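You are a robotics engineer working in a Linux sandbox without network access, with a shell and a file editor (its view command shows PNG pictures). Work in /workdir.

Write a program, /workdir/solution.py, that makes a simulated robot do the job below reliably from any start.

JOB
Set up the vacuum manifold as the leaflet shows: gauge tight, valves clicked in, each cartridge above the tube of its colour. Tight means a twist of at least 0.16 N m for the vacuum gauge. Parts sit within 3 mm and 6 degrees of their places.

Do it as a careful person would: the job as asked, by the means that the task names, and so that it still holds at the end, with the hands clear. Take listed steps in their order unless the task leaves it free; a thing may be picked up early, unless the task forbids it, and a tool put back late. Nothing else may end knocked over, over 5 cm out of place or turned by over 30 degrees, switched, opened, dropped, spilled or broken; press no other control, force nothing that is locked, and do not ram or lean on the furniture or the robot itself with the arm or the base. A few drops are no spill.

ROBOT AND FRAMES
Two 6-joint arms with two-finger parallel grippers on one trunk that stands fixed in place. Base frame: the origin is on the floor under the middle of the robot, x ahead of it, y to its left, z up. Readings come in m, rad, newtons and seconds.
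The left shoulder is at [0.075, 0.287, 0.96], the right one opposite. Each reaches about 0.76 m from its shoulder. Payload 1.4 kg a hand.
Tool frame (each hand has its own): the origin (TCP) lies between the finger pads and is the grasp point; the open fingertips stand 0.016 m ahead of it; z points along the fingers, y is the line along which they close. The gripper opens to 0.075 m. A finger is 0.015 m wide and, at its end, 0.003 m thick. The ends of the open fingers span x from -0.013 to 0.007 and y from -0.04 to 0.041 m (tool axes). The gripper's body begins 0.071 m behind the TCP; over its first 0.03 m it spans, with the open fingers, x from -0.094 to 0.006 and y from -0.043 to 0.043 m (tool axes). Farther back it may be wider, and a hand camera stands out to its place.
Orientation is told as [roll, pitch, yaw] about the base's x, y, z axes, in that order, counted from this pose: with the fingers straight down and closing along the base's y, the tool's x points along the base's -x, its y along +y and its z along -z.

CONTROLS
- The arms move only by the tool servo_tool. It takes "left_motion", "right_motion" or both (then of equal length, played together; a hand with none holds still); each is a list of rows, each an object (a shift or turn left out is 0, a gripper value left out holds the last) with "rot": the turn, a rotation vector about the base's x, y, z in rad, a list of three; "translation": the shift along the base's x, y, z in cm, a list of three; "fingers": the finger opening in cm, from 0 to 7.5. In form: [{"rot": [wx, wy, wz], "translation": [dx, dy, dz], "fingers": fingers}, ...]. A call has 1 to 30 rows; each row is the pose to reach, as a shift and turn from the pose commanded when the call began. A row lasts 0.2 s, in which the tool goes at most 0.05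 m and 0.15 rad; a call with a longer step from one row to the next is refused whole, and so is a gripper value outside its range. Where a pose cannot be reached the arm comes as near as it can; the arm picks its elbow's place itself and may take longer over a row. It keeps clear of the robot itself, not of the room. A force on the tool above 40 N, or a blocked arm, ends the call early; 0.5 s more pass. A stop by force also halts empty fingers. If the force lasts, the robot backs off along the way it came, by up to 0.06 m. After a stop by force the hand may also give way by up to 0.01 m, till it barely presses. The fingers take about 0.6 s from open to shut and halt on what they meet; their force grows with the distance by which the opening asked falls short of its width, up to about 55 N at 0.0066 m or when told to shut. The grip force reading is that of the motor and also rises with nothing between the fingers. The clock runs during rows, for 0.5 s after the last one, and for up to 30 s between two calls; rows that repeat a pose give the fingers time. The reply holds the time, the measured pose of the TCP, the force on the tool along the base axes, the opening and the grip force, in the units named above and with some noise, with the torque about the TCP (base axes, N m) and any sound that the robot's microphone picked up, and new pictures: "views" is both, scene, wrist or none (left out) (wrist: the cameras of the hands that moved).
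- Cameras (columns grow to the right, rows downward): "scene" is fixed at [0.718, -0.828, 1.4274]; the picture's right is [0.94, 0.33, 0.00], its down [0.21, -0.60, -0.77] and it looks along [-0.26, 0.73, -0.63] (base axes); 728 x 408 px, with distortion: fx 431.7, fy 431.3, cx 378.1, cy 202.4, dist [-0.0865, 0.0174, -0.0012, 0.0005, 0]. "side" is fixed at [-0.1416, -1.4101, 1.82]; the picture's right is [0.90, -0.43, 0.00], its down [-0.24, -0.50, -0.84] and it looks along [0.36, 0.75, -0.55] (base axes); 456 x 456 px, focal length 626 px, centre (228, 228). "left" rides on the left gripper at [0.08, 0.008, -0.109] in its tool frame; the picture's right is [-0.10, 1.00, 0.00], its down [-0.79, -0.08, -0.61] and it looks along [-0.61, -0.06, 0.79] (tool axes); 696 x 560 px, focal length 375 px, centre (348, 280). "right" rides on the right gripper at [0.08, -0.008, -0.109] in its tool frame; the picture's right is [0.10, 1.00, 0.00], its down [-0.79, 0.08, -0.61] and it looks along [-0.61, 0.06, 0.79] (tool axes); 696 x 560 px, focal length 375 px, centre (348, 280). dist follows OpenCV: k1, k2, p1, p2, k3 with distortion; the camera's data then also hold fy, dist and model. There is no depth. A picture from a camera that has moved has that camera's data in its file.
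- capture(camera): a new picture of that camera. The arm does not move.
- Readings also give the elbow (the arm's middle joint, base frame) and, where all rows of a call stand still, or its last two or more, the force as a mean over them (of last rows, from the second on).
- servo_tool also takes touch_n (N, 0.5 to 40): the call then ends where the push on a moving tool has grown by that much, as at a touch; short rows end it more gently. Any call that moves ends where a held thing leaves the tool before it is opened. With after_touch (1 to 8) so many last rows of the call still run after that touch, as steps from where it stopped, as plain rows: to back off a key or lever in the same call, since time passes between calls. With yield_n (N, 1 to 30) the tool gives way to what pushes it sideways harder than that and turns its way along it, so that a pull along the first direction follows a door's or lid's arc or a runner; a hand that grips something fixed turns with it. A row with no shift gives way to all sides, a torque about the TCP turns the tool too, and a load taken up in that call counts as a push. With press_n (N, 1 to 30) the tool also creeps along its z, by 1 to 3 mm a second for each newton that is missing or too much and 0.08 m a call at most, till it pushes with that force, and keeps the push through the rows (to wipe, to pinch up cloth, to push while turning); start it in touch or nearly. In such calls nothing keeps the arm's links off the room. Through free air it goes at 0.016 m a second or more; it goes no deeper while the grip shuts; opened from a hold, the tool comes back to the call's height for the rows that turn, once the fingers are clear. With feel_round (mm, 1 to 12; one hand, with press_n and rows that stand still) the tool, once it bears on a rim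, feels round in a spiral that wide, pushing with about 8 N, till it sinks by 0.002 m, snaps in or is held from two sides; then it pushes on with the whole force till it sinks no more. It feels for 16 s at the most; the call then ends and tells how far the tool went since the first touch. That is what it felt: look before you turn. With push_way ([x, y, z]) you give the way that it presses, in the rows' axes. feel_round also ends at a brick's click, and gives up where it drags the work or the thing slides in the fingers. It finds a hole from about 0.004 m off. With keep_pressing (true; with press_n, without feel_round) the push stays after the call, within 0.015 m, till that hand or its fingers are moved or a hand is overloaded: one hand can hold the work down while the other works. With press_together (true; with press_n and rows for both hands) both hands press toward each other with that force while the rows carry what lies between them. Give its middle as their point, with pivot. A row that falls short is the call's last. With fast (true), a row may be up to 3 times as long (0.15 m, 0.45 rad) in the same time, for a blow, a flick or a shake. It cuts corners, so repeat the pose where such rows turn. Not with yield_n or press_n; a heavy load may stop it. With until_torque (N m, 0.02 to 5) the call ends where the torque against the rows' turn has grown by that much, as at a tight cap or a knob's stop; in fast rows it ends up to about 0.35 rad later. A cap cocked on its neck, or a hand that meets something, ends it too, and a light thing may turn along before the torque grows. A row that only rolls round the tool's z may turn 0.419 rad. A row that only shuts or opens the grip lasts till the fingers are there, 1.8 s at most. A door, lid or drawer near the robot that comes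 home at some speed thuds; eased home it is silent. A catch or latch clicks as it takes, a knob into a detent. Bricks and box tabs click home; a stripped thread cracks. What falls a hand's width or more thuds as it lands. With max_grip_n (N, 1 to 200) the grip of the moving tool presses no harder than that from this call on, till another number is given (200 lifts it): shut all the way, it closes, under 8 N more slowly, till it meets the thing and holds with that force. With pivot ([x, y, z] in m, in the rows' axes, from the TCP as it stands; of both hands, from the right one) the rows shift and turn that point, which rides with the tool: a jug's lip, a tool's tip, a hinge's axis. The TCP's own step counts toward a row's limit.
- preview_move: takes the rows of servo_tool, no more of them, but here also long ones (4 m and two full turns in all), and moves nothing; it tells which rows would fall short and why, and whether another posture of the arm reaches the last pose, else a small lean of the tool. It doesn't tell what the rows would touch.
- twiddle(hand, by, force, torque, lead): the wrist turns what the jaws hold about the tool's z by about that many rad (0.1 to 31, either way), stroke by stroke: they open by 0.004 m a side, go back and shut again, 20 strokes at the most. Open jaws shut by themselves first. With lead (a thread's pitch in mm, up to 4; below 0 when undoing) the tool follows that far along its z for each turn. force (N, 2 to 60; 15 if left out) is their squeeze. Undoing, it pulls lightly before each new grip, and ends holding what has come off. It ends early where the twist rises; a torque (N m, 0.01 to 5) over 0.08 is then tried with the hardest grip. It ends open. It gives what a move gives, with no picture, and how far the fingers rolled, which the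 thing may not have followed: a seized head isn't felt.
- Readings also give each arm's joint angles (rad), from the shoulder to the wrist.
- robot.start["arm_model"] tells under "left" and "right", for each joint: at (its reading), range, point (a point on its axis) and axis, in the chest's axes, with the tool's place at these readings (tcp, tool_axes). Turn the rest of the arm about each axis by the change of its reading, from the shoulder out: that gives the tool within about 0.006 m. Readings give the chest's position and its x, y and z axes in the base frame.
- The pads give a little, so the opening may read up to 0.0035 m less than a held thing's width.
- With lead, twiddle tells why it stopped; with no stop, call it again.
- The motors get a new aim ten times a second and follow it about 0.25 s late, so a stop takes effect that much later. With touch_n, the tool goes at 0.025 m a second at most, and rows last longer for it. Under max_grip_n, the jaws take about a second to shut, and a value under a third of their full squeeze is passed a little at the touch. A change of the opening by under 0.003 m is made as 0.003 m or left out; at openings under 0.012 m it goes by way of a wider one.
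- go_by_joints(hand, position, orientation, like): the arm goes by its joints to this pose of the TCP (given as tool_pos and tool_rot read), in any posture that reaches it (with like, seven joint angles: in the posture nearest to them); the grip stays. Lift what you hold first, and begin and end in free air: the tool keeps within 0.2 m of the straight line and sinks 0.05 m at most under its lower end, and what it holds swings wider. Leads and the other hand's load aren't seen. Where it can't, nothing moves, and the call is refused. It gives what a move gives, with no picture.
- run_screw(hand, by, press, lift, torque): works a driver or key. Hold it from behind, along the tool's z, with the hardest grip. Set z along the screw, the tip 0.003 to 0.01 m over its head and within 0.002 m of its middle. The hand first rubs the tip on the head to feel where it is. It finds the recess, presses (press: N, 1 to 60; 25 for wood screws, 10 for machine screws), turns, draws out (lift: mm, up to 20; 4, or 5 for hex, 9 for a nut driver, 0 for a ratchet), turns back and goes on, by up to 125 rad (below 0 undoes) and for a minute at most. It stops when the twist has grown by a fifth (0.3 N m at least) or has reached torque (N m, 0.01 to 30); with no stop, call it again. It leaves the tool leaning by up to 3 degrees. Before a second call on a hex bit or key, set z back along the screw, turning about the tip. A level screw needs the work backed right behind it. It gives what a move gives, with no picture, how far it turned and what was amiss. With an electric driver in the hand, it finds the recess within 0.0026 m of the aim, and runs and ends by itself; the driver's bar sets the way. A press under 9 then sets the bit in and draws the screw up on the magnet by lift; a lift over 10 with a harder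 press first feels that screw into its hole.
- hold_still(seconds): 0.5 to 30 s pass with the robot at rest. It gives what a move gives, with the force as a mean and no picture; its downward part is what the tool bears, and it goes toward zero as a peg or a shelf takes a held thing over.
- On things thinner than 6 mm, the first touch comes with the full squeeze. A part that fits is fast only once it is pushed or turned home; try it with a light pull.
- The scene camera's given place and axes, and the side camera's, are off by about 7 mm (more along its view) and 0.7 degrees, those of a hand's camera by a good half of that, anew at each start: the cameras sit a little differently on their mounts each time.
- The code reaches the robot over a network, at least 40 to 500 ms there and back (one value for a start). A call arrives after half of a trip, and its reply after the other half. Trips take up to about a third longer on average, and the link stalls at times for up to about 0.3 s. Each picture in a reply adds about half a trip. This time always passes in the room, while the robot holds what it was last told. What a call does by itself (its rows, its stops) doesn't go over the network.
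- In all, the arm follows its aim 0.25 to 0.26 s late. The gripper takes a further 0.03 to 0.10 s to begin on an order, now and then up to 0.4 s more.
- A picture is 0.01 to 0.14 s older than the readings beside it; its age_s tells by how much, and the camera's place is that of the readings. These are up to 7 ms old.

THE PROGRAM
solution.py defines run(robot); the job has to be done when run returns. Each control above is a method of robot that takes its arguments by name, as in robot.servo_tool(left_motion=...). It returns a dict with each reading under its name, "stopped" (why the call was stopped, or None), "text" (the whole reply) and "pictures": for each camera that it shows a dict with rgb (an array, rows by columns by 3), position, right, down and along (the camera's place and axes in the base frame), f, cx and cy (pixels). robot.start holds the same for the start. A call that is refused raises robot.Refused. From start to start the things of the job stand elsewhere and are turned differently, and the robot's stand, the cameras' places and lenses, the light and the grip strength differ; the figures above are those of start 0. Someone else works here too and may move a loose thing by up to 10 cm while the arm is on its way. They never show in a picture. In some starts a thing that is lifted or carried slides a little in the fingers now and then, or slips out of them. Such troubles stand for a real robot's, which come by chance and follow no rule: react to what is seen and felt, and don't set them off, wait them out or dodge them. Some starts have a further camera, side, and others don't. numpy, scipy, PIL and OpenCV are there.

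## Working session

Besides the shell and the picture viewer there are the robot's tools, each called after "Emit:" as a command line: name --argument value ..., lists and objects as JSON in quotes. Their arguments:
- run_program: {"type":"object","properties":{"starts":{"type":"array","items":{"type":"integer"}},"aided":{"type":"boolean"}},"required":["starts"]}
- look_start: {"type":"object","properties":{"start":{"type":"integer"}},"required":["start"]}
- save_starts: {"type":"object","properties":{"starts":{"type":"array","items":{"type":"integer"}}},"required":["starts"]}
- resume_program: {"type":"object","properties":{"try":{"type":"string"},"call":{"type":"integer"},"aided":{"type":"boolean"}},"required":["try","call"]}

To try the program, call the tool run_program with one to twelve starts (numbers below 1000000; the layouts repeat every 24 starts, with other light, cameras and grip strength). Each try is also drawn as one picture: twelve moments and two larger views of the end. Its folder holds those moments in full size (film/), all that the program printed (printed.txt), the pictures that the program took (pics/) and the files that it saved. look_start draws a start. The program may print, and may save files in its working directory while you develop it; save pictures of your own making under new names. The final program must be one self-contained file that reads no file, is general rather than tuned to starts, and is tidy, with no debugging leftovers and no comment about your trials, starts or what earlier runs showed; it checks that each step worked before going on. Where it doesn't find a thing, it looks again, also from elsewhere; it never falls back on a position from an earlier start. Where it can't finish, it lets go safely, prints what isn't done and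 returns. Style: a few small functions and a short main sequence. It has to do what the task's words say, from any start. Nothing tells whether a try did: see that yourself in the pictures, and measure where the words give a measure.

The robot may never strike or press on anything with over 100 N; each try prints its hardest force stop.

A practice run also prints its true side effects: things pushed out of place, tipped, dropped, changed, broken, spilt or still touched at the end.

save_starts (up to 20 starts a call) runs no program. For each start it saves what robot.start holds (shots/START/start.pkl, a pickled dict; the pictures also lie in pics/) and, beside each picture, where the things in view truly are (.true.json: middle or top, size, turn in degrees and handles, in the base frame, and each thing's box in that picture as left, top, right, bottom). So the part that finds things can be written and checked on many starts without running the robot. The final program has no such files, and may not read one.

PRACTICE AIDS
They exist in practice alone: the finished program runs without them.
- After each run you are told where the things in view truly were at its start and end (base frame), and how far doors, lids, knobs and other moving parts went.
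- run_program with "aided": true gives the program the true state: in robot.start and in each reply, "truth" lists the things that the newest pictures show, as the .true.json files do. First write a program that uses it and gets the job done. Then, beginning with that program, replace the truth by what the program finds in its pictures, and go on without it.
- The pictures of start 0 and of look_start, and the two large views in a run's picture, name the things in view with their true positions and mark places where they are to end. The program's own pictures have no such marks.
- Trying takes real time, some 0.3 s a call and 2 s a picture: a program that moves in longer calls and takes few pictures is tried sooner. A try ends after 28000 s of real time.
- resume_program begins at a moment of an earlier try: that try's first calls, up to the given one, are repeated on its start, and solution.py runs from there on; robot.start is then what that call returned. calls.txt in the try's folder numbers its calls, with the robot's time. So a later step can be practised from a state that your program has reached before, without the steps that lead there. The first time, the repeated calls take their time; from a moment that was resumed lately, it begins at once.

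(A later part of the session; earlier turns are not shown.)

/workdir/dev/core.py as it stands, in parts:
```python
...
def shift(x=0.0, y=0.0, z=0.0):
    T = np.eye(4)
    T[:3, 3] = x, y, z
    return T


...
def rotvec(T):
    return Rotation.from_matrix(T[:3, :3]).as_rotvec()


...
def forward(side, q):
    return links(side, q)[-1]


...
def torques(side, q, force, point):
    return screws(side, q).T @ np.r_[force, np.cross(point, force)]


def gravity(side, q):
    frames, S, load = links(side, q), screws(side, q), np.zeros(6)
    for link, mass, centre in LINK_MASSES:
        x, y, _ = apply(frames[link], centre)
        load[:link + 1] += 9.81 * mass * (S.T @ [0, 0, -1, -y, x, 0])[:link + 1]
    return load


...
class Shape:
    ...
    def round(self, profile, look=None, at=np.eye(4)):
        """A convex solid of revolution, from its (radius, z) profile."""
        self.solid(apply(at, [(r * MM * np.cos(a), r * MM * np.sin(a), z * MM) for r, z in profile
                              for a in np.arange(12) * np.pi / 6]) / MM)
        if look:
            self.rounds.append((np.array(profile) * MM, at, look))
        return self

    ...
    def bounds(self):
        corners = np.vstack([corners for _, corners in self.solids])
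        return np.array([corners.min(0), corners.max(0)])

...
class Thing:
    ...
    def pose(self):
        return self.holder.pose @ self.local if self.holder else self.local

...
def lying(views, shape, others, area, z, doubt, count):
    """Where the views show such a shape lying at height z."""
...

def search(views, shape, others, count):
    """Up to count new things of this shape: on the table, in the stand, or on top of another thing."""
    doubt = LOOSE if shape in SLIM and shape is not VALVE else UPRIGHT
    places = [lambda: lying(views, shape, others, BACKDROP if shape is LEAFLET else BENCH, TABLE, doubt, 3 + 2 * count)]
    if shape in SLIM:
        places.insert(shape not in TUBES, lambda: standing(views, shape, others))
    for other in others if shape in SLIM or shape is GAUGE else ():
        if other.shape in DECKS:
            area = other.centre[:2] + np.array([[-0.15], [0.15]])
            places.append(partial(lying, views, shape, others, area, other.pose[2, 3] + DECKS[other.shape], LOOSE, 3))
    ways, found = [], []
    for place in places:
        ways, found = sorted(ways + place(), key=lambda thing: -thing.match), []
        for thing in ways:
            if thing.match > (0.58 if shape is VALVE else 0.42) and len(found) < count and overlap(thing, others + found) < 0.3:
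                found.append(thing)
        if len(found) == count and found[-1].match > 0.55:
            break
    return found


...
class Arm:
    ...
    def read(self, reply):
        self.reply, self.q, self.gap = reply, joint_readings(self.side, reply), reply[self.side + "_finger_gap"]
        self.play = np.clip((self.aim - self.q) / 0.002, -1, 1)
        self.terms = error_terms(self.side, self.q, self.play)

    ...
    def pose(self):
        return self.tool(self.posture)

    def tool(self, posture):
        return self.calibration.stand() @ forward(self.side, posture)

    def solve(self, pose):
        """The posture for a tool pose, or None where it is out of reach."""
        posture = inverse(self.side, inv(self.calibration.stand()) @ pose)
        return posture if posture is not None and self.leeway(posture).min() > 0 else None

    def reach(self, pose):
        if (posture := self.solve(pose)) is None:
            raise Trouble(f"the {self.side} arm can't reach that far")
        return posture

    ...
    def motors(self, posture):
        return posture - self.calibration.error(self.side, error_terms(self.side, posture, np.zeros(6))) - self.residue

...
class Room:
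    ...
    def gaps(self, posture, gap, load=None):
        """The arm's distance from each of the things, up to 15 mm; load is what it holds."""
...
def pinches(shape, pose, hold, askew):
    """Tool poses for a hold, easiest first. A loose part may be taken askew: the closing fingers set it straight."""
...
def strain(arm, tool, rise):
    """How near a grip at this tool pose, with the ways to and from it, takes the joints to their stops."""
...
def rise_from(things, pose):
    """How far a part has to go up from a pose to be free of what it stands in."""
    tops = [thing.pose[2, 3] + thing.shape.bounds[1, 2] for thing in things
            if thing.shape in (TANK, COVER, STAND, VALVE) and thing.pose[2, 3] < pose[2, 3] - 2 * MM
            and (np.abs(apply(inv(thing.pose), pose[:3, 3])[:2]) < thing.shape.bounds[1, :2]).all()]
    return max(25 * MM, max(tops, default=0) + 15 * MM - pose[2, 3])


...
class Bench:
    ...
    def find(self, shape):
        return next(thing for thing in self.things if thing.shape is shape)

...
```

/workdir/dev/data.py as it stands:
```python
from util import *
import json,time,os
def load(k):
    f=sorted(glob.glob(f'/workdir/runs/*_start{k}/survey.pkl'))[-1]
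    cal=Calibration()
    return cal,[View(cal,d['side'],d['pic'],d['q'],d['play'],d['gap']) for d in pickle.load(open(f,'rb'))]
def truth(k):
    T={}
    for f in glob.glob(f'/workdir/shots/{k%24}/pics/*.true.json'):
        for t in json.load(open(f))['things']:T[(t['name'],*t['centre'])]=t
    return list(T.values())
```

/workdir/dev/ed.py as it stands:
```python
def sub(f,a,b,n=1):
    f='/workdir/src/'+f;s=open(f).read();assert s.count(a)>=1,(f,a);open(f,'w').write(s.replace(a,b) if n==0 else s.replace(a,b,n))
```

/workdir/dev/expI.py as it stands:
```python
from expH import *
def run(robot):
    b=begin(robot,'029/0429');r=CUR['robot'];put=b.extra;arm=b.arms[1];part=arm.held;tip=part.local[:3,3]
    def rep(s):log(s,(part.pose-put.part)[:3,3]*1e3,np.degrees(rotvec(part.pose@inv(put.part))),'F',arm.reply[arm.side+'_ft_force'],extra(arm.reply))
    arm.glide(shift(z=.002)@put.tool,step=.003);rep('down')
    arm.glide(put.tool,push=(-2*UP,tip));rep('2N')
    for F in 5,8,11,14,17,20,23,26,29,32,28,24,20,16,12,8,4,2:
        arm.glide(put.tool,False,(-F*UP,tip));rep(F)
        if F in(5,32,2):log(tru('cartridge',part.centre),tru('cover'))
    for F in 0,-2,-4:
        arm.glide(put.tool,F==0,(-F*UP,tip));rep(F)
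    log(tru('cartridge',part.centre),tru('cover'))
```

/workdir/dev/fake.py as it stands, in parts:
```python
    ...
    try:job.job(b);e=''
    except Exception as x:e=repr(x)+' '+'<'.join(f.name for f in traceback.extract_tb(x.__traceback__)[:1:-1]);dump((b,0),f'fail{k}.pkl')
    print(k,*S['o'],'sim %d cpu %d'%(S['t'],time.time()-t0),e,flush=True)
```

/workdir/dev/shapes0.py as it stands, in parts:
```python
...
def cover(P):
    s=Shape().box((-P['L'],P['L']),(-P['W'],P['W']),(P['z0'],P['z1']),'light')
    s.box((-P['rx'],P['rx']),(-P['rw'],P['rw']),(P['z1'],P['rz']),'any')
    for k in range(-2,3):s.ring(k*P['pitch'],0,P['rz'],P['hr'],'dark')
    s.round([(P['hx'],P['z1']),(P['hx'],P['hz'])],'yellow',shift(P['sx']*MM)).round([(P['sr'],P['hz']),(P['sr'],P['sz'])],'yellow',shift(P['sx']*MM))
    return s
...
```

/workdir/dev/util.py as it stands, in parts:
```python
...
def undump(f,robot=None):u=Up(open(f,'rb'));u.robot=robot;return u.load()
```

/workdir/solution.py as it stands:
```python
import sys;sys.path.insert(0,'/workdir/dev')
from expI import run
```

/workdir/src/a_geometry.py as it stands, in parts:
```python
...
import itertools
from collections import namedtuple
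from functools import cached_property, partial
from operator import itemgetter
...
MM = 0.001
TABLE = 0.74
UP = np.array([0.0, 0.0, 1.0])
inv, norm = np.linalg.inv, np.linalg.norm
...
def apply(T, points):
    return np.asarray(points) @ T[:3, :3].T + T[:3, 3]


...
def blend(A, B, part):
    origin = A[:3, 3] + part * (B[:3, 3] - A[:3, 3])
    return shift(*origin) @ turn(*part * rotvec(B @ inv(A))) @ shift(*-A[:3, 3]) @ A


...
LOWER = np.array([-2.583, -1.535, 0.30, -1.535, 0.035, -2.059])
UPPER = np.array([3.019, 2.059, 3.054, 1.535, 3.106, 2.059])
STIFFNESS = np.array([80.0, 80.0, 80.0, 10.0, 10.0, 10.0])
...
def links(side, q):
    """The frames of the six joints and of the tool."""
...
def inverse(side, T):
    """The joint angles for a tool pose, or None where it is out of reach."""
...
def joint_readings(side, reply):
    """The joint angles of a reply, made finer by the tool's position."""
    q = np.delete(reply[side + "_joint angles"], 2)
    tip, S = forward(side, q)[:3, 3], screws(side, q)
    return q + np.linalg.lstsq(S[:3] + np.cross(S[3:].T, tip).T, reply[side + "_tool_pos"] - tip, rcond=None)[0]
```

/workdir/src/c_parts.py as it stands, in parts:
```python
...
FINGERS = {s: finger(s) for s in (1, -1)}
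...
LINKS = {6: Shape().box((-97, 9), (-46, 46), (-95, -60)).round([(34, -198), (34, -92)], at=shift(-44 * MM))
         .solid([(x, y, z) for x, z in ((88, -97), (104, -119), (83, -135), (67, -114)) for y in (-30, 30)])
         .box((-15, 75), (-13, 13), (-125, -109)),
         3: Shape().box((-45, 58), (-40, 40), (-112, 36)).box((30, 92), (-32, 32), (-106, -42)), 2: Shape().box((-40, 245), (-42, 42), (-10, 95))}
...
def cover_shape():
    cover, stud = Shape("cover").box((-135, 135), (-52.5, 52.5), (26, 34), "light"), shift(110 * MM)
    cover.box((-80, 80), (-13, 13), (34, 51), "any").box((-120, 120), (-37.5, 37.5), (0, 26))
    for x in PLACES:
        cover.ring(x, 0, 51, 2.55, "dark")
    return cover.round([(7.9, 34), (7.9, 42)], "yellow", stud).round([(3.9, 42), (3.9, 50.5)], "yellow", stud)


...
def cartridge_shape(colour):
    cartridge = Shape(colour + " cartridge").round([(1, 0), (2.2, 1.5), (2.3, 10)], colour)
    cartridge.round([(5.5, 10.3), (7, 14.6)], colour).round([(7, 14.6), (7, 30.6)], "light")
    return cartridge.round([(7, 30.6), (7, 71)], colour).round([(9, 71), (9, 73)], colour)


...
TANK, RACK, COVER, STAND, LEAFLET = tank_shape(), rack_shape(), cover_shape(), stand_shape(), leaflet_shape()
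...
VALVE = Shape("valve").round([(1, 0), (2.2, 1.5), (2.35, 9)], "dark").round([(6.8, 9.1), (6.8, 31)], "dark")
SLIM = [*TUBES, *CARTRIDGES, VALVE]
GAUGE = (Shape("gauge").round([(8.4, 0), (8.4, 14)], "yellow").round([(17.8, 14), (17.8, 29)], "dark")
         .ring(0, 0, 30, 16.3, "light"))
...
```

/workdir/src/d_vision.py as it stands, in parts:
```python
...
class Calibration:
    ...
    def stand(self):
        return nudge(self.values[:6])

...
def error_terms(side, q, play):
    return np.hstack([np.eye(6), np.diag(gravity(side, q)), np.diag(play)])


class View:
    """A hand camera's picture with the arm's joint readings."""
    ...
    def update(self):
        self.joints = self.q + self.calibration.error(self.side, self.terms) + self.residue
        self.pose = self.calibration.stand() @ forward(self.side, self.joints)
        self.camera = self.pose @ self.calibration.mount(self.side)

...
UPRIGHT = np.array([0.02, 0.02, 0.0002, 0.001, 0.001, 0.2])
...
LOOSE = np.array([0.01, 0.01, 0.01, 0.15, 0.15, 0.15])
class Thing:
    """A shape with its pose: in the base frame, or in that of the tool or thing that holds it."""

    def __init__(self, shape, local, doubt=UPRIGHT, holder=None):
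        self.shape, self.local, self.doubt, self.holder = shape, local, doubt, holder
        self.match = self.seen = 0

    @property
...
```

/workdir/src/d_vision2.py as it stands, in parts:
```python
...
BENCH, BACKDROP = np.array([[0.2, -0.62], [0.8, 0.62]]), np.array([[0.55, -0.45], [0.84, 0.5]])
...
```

View /workdir/v/a.png

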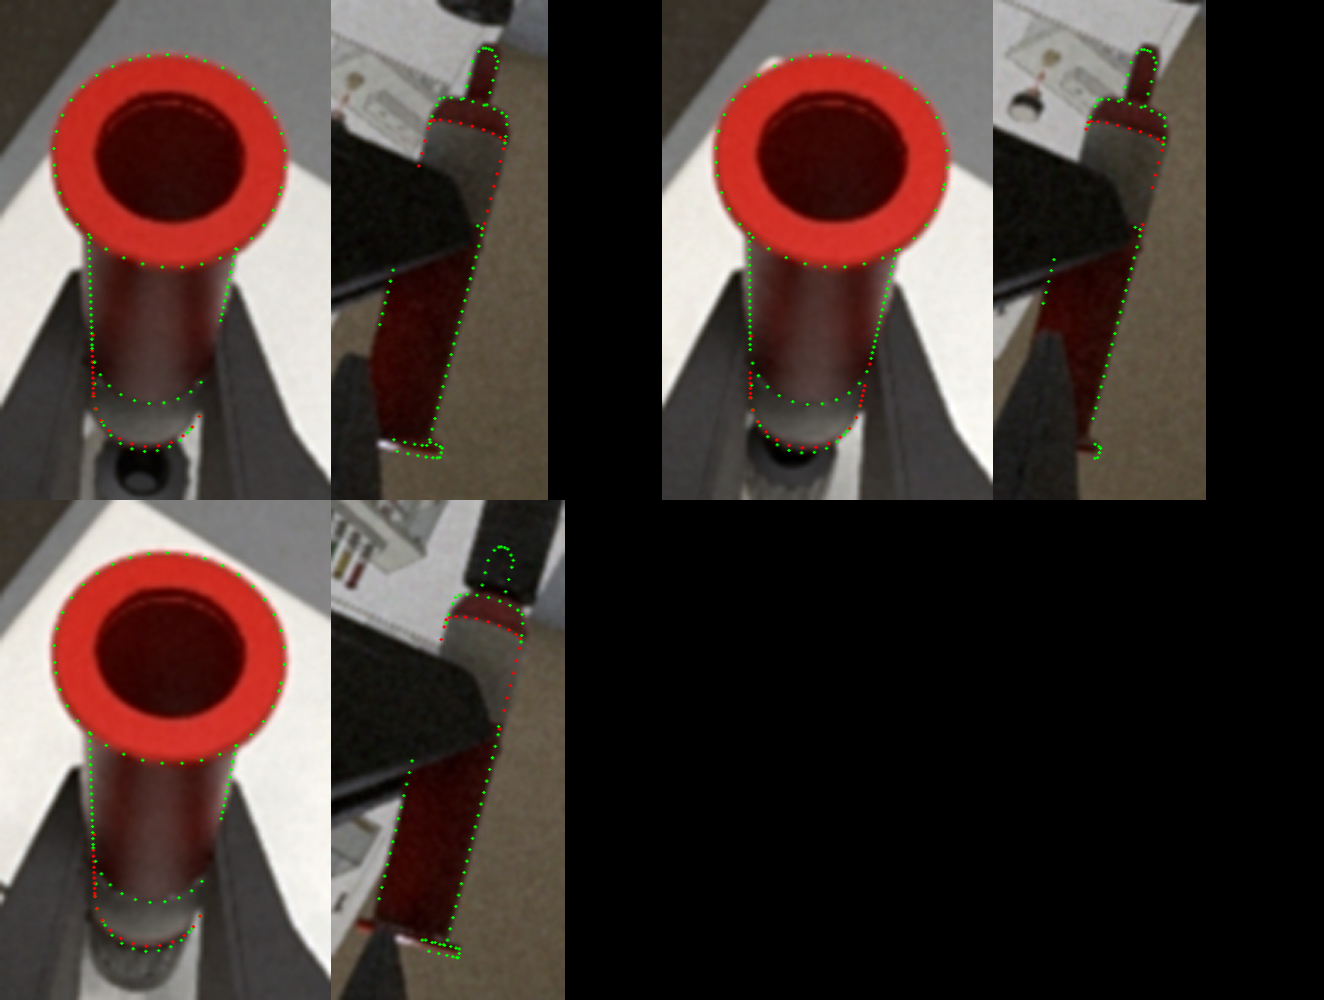

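```bash
cd /workdir/dev; export OMP_NUM_THREADS=1; cat > t7.py <<'E'
from harness import *
for f,i,Fs in ('0384',0,(22,26)),('0429',1,(18,20,23)):
    b,_=undump(f'../runs/029_start10/ck{f}.pkl');put=b.extra;arm=b.arms[i];q=arm.reach(put.tool)
    for F in Fs:
        d=torques(arm.side,q,-F*UP,put.part[:3,3])/STIFFNESS;m=arm.motors(q)
        A,B=forward(arm.side,m+d),forward(arm.side,m);print(F,d,m+d,A[:3,3],norm((A-B)[:3,3]),norm(rotvec(A@inv(B))))
E
python3 t7.py; tail -3 ../runs/030*/calls.txt; grep -ril blocked ../runs/*/printed.txt
```

```text
22 [ 0.      0.0843  0.0435 -0.0835  0.3681 -0.0132] [-0.0869  0.6661  1.9424  0.7778  0.9761  1.4099] [0.3771 0.198  0.8069] 0.09621253388479105 0.36980989234755113
26 [ 0.      0.0996  0.0514 -0.0986  0.435  -0.0156] [-0.0869  0.6815  1.9503  0.7626  1.0431  1.4075] [0.3717 0.2054 0.7927] 0.11299218566662399 0.43707522352920203
18 [ 0.      0.115   0.0628  0.0546  0.3008 -0.0104] [0.6287 1.1616 0.9636 1.0151 0.8718 1.7888] [0.3917 0.1141 0.8134] 0.12722630855631417 0.37492830020107826
20 [ 0.      0.1278  0.0698  0.0606  0.3343 -0.0116] [0.6287 1.1744 0.9705 1.0212 0.9052 1.7877] [0.3897 0.1085 0.8008] 0.14101814298494778 0.4165197375813942
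23 [ 0.      0.147   0.0802  0.0697  0.3844 -0.0133] [0.6287 1.1936 0.981  1.0303 0.9553 1.786 ] [0.3864 0.0994 0.7823] 0.16151813305476248 0.4788512841027743
438 998.6 s servo_tool
439 999.5 s servo_tool
440 1001.0 s servo_tool
../runs/030_start10/printed.txt
```

```bash
cd /workdir/dev; export OMP_NUM_THREADS=1; cat > t7.py <<'E'
from harness import *
np.set_printoptions(precision=1)
R=[]
for f in sorted(glob.glob('../runs/02[2-9]*/fit*.pkl')):
    n=int(f[-8:-4]);L=open(f[:-11]+'log.txt').read()
    b,arm,views,things,tr=undump(f)
    if not things:continue
    d=(arm.aim-arm.q)*1e3;R.append((arm.side,arm.held.shape.name if arm.held else '',d,gravity(arm.side,arm.q),arm.droop*1e3))
for r in sorted(R,key=lambda r:r[0]):print(*r)
E
python3 t7.py
```

```text
left  [ 0.4 -0.6 -0.4 -1.6  3.9  2.7] [ 0.   5.7  5.3  0.7 -0.  -0. ] [ 0.8 -0.6 -0.4 -2.2  3.1  3.2]
left rack [  0.1 -11.5  -5.5 -16.3 -12.    8.7] [ 0.   9.9  5.9  0.6 -0.1  0. ] [  4.6 -10.7  -7.2 -16.8  -8.9   9. ]
left rack [ -1.5 -11.   -6.4 -21.1 -12.6  10.6] [ 0.   9.9  5.9  0.7 -0.  -0. ] [ -2.4 -10.4  -7.2 -20.7 -11.8  10.3]
left  [ 0.5 -4.3  1.6  0.5 -0.4  1.7] [ 0.  12.8  5.1 -0.1 -0.2 -0. ] [ 0.8 -4.6  2.2 -0.3 -0.4  1.9]
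left  [-0.5 -0.9 -0.1 -0.2 -1.3 -0.7] [ 0.  10.8  5.3  0.1  0.2 -0. ] [-1.  -0.9 -0.1 -0.3 -0.8 -0.9]
left  [ 0.6 -1.3  5.1 -4.6 -0.5  3.6] [ 0.  12.3  5.1 -0.1 -0.1 -0. ] [ 2.3 -1.   5.8 -5.1 -0.4  4.1]
left cover [ -0.8 -17.4 -10.   10.8  11.4   1.9] [ 0.  10.1  5.1 -0.2 -0.  -0. ] [ -1.6 -17.5 -10.4  11.6  10.6   2.4]
left cover [  1.7 -16.7 -10.8   7.8  12.   -1.3] [ 0.  10.   5.1 -0.1 -0.  -0. ] [  3.5 -16.5 -11.5   9.1  11.5   0.7]
left  [ 0.  -1.2 -2.9  2.4 -1.4 -0.8] [ 0.   8.5  4.7  0.1  0.  -0. ] [ 0.1 -1.1 -3.3  3.1 -0.8 -1. ]
left  [-0.9 -0.  -3.3  2.6 -1.5  0.5] [ 0.   8.2  4.8  0.4  0.  -0. ] [-1.8  0.  -3.7  3.3 -0.9  0.6]
left  [-0.8  1.6 -5.2  4.2 -0.8  2.5] [ 0.   9.3  4.7  0.1  0.  -0. ] [-1.6  1.6 -5.7  4.7 -0.5  2.9]
left  [ 0.8 -0.5 -4.   2.9  2.6  2.1] [ 0.   8.2  4.8  0.4  0.  -0. ] [ 1.7 -0.4 -4.4  3.6  1.8  2.5]
left  [-0.9 -1.3 -3.   4.6 -2.1 -1.4] [ 0.   6.6  4.6  0.6  0.1 -0. ] [-1.7 -1.  -3.5  5.1 -1.3 -1.7]
left gauge [-0.6 -4.8  1.8 -5.6 -4.9 -0.1] [ 0.  10.2  5.6  0.4  0.2 -0. ] [-1.3 -4.5  2.2 -6.4 -4.1 -0.1]
left  [-0.6  1.8 -4.5  1.8 -2.4  0.1] [ 0.  13.2  5.9  0.8  0.  -0. ] [-1.4  1.8 -5.1  2.  -1.6  0.2]
left valve [-1.9  1.6 -2.8  3.8 -2.6 -1.5] [ 0.   8.5  4.2 -0.3  0.6  0. ] [-4.1  2.  -3.4  5.  -2.5 -2.1]
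left valve [-3.4  2.5 -1.9 -3.7 25.8 -3.2] [ 0.   8.7  4.  -0.3  0.6  0. ] [-2.2  1.8 -2.5  1.9 -1.9 -3.4]
right  [ 1.  -3.6  6.3 -9.6 -6.8 -8. ] [0.  5.2 5.4 1.2 0.2 0.1] [0. 0. 0. 0. 0. 0.]
right  [ 0.6  1.1 -0.2  0.6  1.  -1.1] [ 0.   8.5  5.5  0.8 -0.1 -0. ] [ 1.4  1.6 -0.3  0.6  1.6 -1.1]
right red tube [-0.2 -1.   1.  -1.  -0.2 -0.5] [ 0.  12.6  6.1  0.8 -0.  -0. ] [-3.1 -3.6  2.  -1.1  0.3 -1.5]
right  [-1.3 -0.9 -2.9  2.6  0.1  1. ] [ 0.   9.7  5.6  0.6 -0.1 -0. ] [-3.  -1.  -4.1  2.6  0.3  1. ]
right yellow tube [ 1.1 -4.5  4.1 -3.5  1.8 -0. ] [ 0.  12.1  6.   0.7 -0.1 -0. ] [ 2.3 -5.4  5.4 -3.7  2.9 -0. ]
right  [-1.1 -3.8  1.8 -0.9  0.1  0.8] [ 0.   9.1  5.4  0.5 -0.2 -0. ] [-2.6 -4.7  2.7 -1.1  0.2  0.8]
right green tube [ 1.  -1.1  2.5 -1.5  1.7  0.4] [ 0.  11.5  5.9  0.7 -0.1 -0. ] [ 4.8 -1.4  3.7 -1.8  3.3  0.3]
right green tube [ 0.2 -1.2  1.2 -1.5  1.6  1.6] [ 0.  11.6  5.9  0.7 -0.1 -0. ] [-0.6 -3.1  0.8 -0.8  1.6  1.2]
right  [-0.4 -1.7  1.1  0.6  2.   3.5] [ 0.   9.7  5.5  0.5 -0.2 -0. ] [-0.9 -2.5  1.6  0.6  3.2  3.4]
right blue tube [ 1.2  1.2 -3.5  4.1  1.5  1.5] [ 0.  11.1  5.8  0.6 -0.2 -0. ] [ 3.2  1.3 -3.7  3.4  2.4  1.5]
right blue tube [ 0.4 -2.   0.8  0.9  1.7 -0.5] [ 0.  11.1  5.8  0.6 -0.2 -0. ] [ 3.6 -1.8  1.8 -0.3  3.2 -0.5]
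right  [-0.7 -1.1 -0.3  0.6  1.3  2. ] [ 0.   9.9  5.4  0.4 -0.1 -0. ] [-1.9 -1.8 -0.9  0.5  2.2  1.9]
right purple tube [ 0.3  1.8 -1.3  0.8  0.5  1.7] [ 0.  11.   5.7  0.4 -0.1 -0. ] [ 0.7  2.6 -2.6  0.6  0.9  1.7]
right purple tube [1.  0.2 0.6 0.9 2.5 1.8] [ 0.  11.1  5.6  0.4 -0.1 -0. ] [ 2.9 -0.6 -0.1  1.7  3.   1. ]
right  [ 1.1 -4.4  8.5 -6.   3.7 -0.5] [ 0.  13.4  5.8  0.6  0.2  0. ] [ 2.8 -5.  10.  -6.1  4.9 -0.4]
right red cartridge [ 0.2 -0.7  6.4 -1.9 -0.3 -4.5] [ 0.  12.9  5.6  0.3  0.6 -0. ] [-0.2  0.4  7.3 -1.9 -1.  -4.6]
right red cartridge [-0.7 -3.7 10.6 -1.5 -2.2 -0.5] [ 0.  12.9  5.6  0.3  0.6 -0. ] [-3.4 -2.4 11.3 -4.7 -1.9  0.6]
right red cartridge [-1.2  6.3  2.6 -2.  13.9 -5. ] [ 0.  12.9  5.5  0.3  0.6 -0. ] [-2.6 -0.2 -7.7  7.5 -0.6 -4.7]
```

```bash
cd /workdir; for d in runs/011_*; do echo $d $(stat -c %y $d/solution.py | cut -c12-19) $(stat -c %y $d/pics/* | sort | head -1| cut -c12-19) $(stat -c %y $d/film.png | cut -c12-19); done; nproc; free -m; cat runs/022*/calls.txt | sed -n 55,80p
```

```text
runs/011_start10 03:05:35 00:00:00 00:00:00
runs/011_start12 03:05:35 00:00:00 00:00:00
runs/011_start13 03:06:12 00:00:00 00:00:00
runs/011_start4 03:06:13 00:00:00 00:00:00
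runs/011_start5 03:06:11 00:00:00 00:00:00
runs/011_start6 03:05:34 00:00:00 00:00:00
runs/011_start8 03:06:14 00:00:00 00:00:00
runs/011_start9 03:05:30 00:00:00 00:00:00
2
               total        used        free      shared  buff/cache   available
Mem:            3984         340        3420          13         448        3644
Swap:              0           0           0
55 155.2 s servo_tool
56 161.7 s servo_tool
57 164.9 s servo_tool
58 165.8 s servo_tool
59 167.5 s servo_tool
60 171.0 s servo_tool
61 174.2 s servo_tool
62 177.3 s servo_tool
63 179.0 s servo_tool
64 180.5 s servo_tool
65 181.4 s servo_tool
66 186.4 s servo_tool
67 190.6 s servo_tool
68 195.0 s servo_tool
69 200.9 s servo_tool
70 201.8 s servo_tool
71 202.8 s servo_tool
72 206.3 s servo_tool
73 209.5 s servo_tool
74 212.6 s servo_tool
75 216.7 s servo_tool
76 221.8 s servo_tool
77 222.8 s servo_tool
78 224.5 s servo_tool
79 226.4 s servo_tool
80 230.2 s servo_tool
```

```bash
cd /workdir/dev; export OMP_NUM_THREADS=1; cat > t7.py <<'E'
from harness import *
np.set_printoptions(precision=3)
for k in 0,1,2,6:
    b,_=undump(f'fail{k}.pkl');arm=[a for a in b.arms if a.held][0];part=arm.held;cover=b.find(COVER)
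    n=sum(t.shape is VALVE and t.holder is cover for t in b.things);goal=cover.pose@shift(PLACES[n]*MM,0,.042)
    grip=inv(part.local);print(k,n,arm.side,arm.gap,grip[:3].round(3).tolist())
    room=b.room(arm,PARK);rise=rise_from(room.things,goal)
    for way in pinches(VALVE,goal,Hold(0,grip,grip[:3,3],arm.gap),ASKEW[:1]):
        s=strain(arm,way.tool,rise)
        if s<50:
            g=room.gaps(arm.solve(way.tool),way.opening+.007);print('  ',round(s,1),way.tool[:3,2],g.min()*1e3,room.things[g.argmin()].shape.name)
E
python3 t7.py
```

```text
0 0 right 0.014 [[-0.574, -0.0, -0.819, 0.009], [0.0, 1.0, 0.0, 0.0], [0.819, 0.0, -0.574, 0.029]]
   3.2 [-0.223  0.788 -0.574] -7.759652953468242 cover
   7.3 [-0.419  0.703 -0.574] -2.437769021576837 cover
   1.0 [ 0.795 -0.201 -0.573] 6.084169873470873 cover
1 0 right 0.014 [[-0.574, -0.0, -0.819, 0.009], [0.0, 1.0, 0.0, 0.0], [0.819, 0.0, -0.574, 0.029]]
   2.3 [-0.227  0.787 -0.574] -7.76821971571433 cover
   7.5 [-0.423  0.702 -0.574] -2.41459255285776 cover
   1.1 [ 0.795 -0.197 -0.573] 6.107346342190505 cover
2 3 right 0.014 [[-0.574, -0.0, -0.819, 0.01], [0.0, 1.0, 0.0, 0.0], [0.819, 0.0, -0.574, 0.03]]
   6.3 [-0.167  0.802 -0.574] -6.240528620784157 gauge
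   0.7 [-0.369  0.731 -0.574] -5.616079815538886 gauge
   0.8 [ 0.778 -0.256 -0.573] 6.794776650621166 valve
6 3 right 0.014 [[-0.574, -0.0, -0.819, 0.01], [0.0, 1.0, 0.0, 0.0], [0.819, 0.0, -0.574, 0.03]]
   0.8 [-0.406  0.711 -0.574] -5.6195575749841185 gauge
   0.9 [ 0.79  -0.216 -0.573] 6.794776649431539 valve
```

```bash
cd /workdir/dev; export OMP_NUM_THREADS=1; cat >> t7.py <<'E'
            for pose in way.tool, way.tool @ shift(z=-BACK / 2), way.tool @ shift(z=-BACK), shift(z=rise / 2) @ way.tool, shift(z=rise) @ way.tool:
                g=room.gaps(arm.solve(pose),way.opening+.007);print('      ',round(g.min()*1e3,1),g.argmin(),room.things[g.argmin()].shape.name,end='')
            print()
E
python3 t7.py
```

```text
0 0 right 0.014 [[-0.574, -0.0, -0.819, 0.009], [0.0, 1.0, 0.0, 0.0], [0.819, 0.0, -0.574, 0.029]]
   3.2 [-0.223  0.788 -0.574] -7.759652953468242 cover
       -7.8 3 cover       -6.1 3 cover       -5.4 8 gauge       -6.4 3 cover       -1.4 3 cover
   7.3 [-0.419  0.703 -0.574] -2.437769021576837 cover
       -2.4 3 cover       3.5 3 cover       15.0 0        2.1 3 cover       4.2 3 cover
   1.0 [ 0.795 -0.201 -0.573] 6.084169873470873 cover
       6.1 3 cover       5.7 1        -2.5 1        14.4 1        15.0 0 
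1 0 right 0.014 [[-0.574, -0.0, -0.819, 0.009], [0.0, 1.0, 0.0, 0.0], [0.819, 0.0, -0.574, 0.029]]
   2.3 [-0.227  0.787 -0.574] -7.76821971571433 cover
       -7.8 3 cover       -6.1 3 cover       -5.4 8 gauge       -6.4 3 cover       -1.4 3 cover
   7.5 [-0.423  0.702 -0.574] -2.41459255285776 cover
       -2.4 3 cover       3.5 3 cover       15.0 0        2.1 3 cover       4.2 3 cover
   1.1 [ 0.795 -0.197 -0.573] 6.107346342190505 cover
       6.1 3 cover       5.0 1        -2.8 1        13.4 1        15.0 0 
2 3 right 0.014 [[-0.574, -0.0, -0.819, 0.01], [0.0, 1.0, 0.0, 0.0], [0.819, 0.0, -0.574, 0.03]]
   6.3 [-0.167  0.802 -0.574] -6.240528620784157 gauge
       -6.2 8 gauge       -5.5 8 gauge       7.4 8 gauge       -7.4 8 gauge       -4.3 8 gauge
   0.7 [-0.369  0.731 -0.574] -5.616079815538886 gauge
       -5.6 8 gauge       0.1 8 gauge       9.7 8 gauge       -6.5 8 gauge       1.2 8 gauge
   0.8 [ 0.778 -0.256 -0.573] 6.794776650621166 valve
       6.8 22 valve       8.0 1        -1.9 1        7.6 22 valve       10.5 22 valve
6 3 right 0.014 [[-0.574, -0.0, -0.819, 0.01], [0.0, 1.0, 0.0, 0.0], [0.819, 0.0, -0.574, 0.03]]
   0.8 [-0.406  0.711 -0.574] -5.6195575749841185 gauge
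       -5.6 8 gauge       0.1 8 gauge       9.7 8 gauge       -6.5 8 gauge       1.2 8 gauge
   0.9 [ 0.79  -0.216 -0.573] 6.794776649431539 valve
       6.8 22 valve       9.6 1        -1.9 1        7.6 22 valve       10.5 22 valve
```

```bash
cd /workdir; cp -r src src_bak1; cd dev; python3 - <<'E'
from ed import sub
sub('a_geometry.py','from collections import namedtuple\n','from collections import Counter, namedtuple\nfrom contextlib import suppress\n')
sub('c_parts.py','''    cartridge.round([(5.5, 10.3), (7, 14.6)], colour).round([(7, 14.6), (7, 30.6)], "light")
    return cartridge.round([(7, 30.6), (7, 71)], colour).round([(9, 71), (9, 73)], colour)''','''    cartridge.round([(6.1, 10.2), (7.05, 14.7)], colour).round([(7.05, 14.7), (7.05, 30.7)], "light")
    return cartridge.round([(7.05, 30.7), (7.05, 71.3)], colour).round([(9.8, 71.3), (9.8, 73)], colour)''')
sub('c_parts.py','''.box((-120, 120), (-37.5, 37.5), (0, 26))
''','''.box((-121, 121), (-38.5, 38.5), (0, 26))
''')
sub('d_vision.py','''    def __init__(self, shape, local, doubt=UPRIGHT, holder=None):
        self.shape, self.local, self.doubt, self.holder = shape, local, doubt, holder
        self.match = self.seen = 0
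''','''    lost = suspect = fast = False
    match = seen = 0

    def __init__(self, shape, local, doubt=UPRIGHT, holder=None):
        self.shape, self.local, self.doubt, self.holder = shape, local, doubt, holder

    @property
    def mounted(self):
        return isinstance(self.holder, Thing)

    @property
    def known(self):
        return not self.lost and (not self.mounted or self.holder.known)
''')
sub('d_vision2.py','''def search(views, shape, others, count):
    """Up to count new things of this shape: on the table, in the stand, or on top of another thing."""
    doubt = LOOSE if shape in SLIM and shape is not VALVE else UPRIGHT
    places = [lambda: lying(views, shape, others, BACKDROP if shape is LEAFLET else BENCH, TABLE, doubt, 3 + 2 * count)]
''','''def search(views, shape, others, count, guesses):
    """Up to count things of this shape: where they were, on the table, in the stand, or on top of another thing."""
    doubt = LOOSE if shape in SLIM and shape is not VALVE else UPRIGHT
    places = [lambda: lying(views, shape, others, BACKDROP if shape is LEAFLET else BENCH, TABLE, doubt, 3 + 2 * count)]
''') if 0 else None
E
grep -n "def search" ../src/*.py; grep -n "def calibrate" ../src/*.py
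cat > ../src/e_arms.py <<'E'


# ---------------------------------------------------------------- arms

OPEN = 0.075
DITHER = np.array([0.5, 1, -1, 1, 1, 1])
WEIGHTS = {RACK: 2.0, COVER: 3.3, GAUGE: 0.6}
MOST_LAG, MOST_TURN_LAG = 0.135, 0.43


class Trouble(Exception):
    """A step didn't go as it should."""


class NoWay(Trouble):
    """The arm can't do it from where it is, or with the grip that it has."""


class Arm:
    """One arm. Its aim and its readings q are motor angles; a posture is the joints' true angles."""

    def __init__(self, robot, side, calibration):
        self.robot, self.side, self.calibration = robot, side, calibration
        self.aim, self.opening, self.held = joint_readings(side, robot.start), OPEN, None
        self.residue, self.droop, self.bias, self.heard = np.zeros(6), np.zeros(6), np.zeros(6), ""
        self.read(robot.start)

    def read(self, reply):
        self.reply, self.q, self.gap = reply, joint_readings(self.side, reply), reply[self.side + "_finger_gap"]
        self.play = np.clip((self.aim - self.q) / 0.002, -1, 1)
        self.terms = error_terms(self.side, self.q, self.play)

    @property
    def error(self):
        return self.calibration.error(self.side, self.terms) + self.residue

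    @property
    def posture(self):
        return self.q + self.error

    @property
    def pose(self):
        return self.tool(self.posture)

    def tool(self, posture):
        return self.calibration.stand() @ forward(self.side, posture)

    def solve(self, pose):
        """The posture for a tool pose, or None where it is out of reach."""
        posture = inverse(self.side, inv(self.calibration.stand()) @ pose)
        return posture if posture is not None and self.leeway(posture).min() > 0 else None

    def reach(self, pose):
        if (posture := self.solve(pose)) is None:
            raise NoWay(f"the {self.side} arm can't reach that far")
        return posture

    def leeway(self, posture):
        """How far each motor is from its stops."""
        q = posture - self.error
        return np.minimum(q - LOWER, UPPER - q) - 0.02

    def give(self, posture, force, point):
        """How far the motors have to be aimed beyond a posture to push with a force at a point of the tool."""
        return torques(self.side, posture, force, apply(self.tool(posture), point)) / STIFFNESS

    def aim_for(self, posture, push=None):
        """The aim at which the arm bears its load in a posture, and pushes with a force at a point."""
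        self.bias = self.droop + (self.give(posture, *push) if push else 0)
        if self.held:
            middle = apply(self.held.local, self.held.shape.bounds.mean(0))
            self.bias = self.bias + self.give(posture, WEIGHTS.get(self.held.shape, 0) * UP, middle)
        return posture - self.calibration.error(self.side, error_terms(self.side, posture, np.zeros(6))) - self.residue + self.bias

    def body(self, posture, gap):
        frames = self.calibration.stand() @ np.array(links(self.side, posture))
        things = [Thing(FINGERS[s], frames[6] @ shift(y=s * gap / 2)) for s in (1, -1)]
        return things + [Thing(shape, frames[link]) for link, shape in LINKS.items()]

    def play_rows(self, aims, look=False, **options):
        """Runs the motors through a list of aims, a row each."""
        for first in range(0, len(aims), 30):
            start, part = forward(self.side, self.aim), np.clip(aims[first:first + 30], LOWER, UPPER)
            rows = [{"translation": (100 * (T - start)[:3, 3]).tolist(), "rot": rotvec(T @ inv(start)).tolist(),
                     "fingers": 100 * self.opening} for T in (forward(self.side, aim) for aim in part)]
            try:
                reply = self.robot.servo_tool(views="wrist" if look else "none", **{self.side + "_motion": rows}, **options)
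            except self.robot.Refused as refusal:
                raise NoWay(str(refusal)) from refusal
            self.aim = joint_readings(self.side, reply) if reply["stopped"] else part[-1]
            self.heard += reply["text"]
            self.read(reply)
            if reply["stopped"]:
                self.droop = self.bias = np.zeros(6)
                raise Trouble(f"the {self.side} arm {reply['stopped']}")
            if self.held and self.gap < 3 * MM:
                raise Trouble(f"the {self.held.shape.name} has slipped out of the hand")

    def follow(self, postures):
        """Swings through postures that have free room between them."""
        self.droop = np.zeros(6)
        self.play_rows(paced(self.side, [self.aim] + [self.aim_for(posture) for posture in postures]))

    def glide(self, *poses, calm=True, push=None, step=8 * MM):
        """Moves the tool along straight lines. A fading shiver at the end frees the joints from their friction."""
        path = []
        for A, B in zip([self.tool(self.aim - self.bias + self.error), *poses], poses):
            count = int(max(norm((B - A)[:3, 3]), 0.06 * norm(rotvec(B @ inv(A)))) / step) + 1
            path += [self.reach(blend(A, B, (k + 1) / count)) for k in range(count)]
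        aims = spaced(self.side, [self.aim] + [self.aim_for(posture, push) for posture in path], 32 * MM)
        if calm:
            swings = np.r_[np.full(len(aims), 0.01), np.linspace(0.016, 0.005, 10), 0]
            aims = [aims[min(k, len(aims) - 1)] + DITHER * swing * (-1) ** k for k, swing in enumerate(swings)]
        self.play_rows(aims)

    def settle(self, pose, within=2 * MM):
        """Brings the tool to a pose in free air, and learns how the arm droops there."""
        for _ in range(3):
            self.glide(pose)
            log("  settle", (self.pose - pose)[:3, 3] / MM)
            if norm((self.pose - pose)[:3, 3]) < within:
                return
            self.droop = self.droop + 0.5 * (self.reach(pose) - self.posture)

    def strength(self, pose, point):
        """The greatest force with which a point of the tool can press down there."""
        posture = self.reach(pose)
        for force in range(34, 0, -1):
            aim = posture + self.give(posture, -force * UP, point)
            lag = inv(pose) @ self.tool(aim)
            if norm(lag[:3, 3]) < MOST_LAG and norm(rotvec(lag)) < MOST_TURN_LAG and self.leeway(aim).min() > 0:
                return force
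        return 0

    def press(self, pose, point, force):
        """Presses straight down with a point of the tool, and eases off again."""
        posture, ramp = self.reach(pose), np.linspace(2, min(force, self.strength(pose, point)), int(force / 3) + 2)
        aims = [self.aim_for(posture, (-newtons * UP, point)) for newtons in np.r_[ramp, ramp[-1], ramp[-1], ramp[::-1], 2]]
        log("  press", ramp[-1])
        self.play_rows(spaced(self.side, [self.aim] + aims, 32 * MM))

    def grip(self, opening, force=200):
        self.opening = min(opening, OPEN)
        self.play_rows([self.aim] * (2 if opening else 4), max_grip_n=force)

    def look(self):
        self.play_rows([self.aim], look=True)
        view = View(self.calibration, self.side, self.reply["pictures"][self.side], self.q, self.play, self.gap)
        view.residue = self.residue
        view.update()
        return view


def row_counts(side, path, step):
    """How many rows it takes to get to each of the aims of a path."""
    poses = [forward(side, q) for q in path]
    return np.cumsum([0] + [max(norm((B - A)[:3, 3]), 0.27 * norm(rotvec(B @ inv(A))), 1e-9) / step
                            for A, B in zip(poses, poses[1:])])


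def spaced(side, path, step):
    """The aims after the first, with more between those that lie too far apart."""
    counts = np.ceil(np.diff(row_counts(side, path, step))).astype(int)
    return [q for a, b, count in zip(path, path[1:], counts) for q in np.linspace(a, b, count + 1)[1:]]


def paced(side, corners):
    """Aims along the corners, a row apart, with a gentle start and end."""
    path = np.vstack([corners[0]] + [np.linspace(a, b, 13)[1:] for a, b in zip(corners, corners[1:])])
    rows = row_counts(side, path, 35 * MM)
    pace = np.minimum(1, 0.35 * np.minimum(count := np.arange(1, np.ceil(rows[-1]) + 3), count[::-1]))
    return np.column_stack([np.interp(np.cumsum(pace) / pace.sum() * rows[-1], rows, joint) for joint in path.T])
E
```

```text
../src/d_vision3.py:43:def search(views, shape, others, count):
../src/d_vision3.py:64:def calibrate(views):
```

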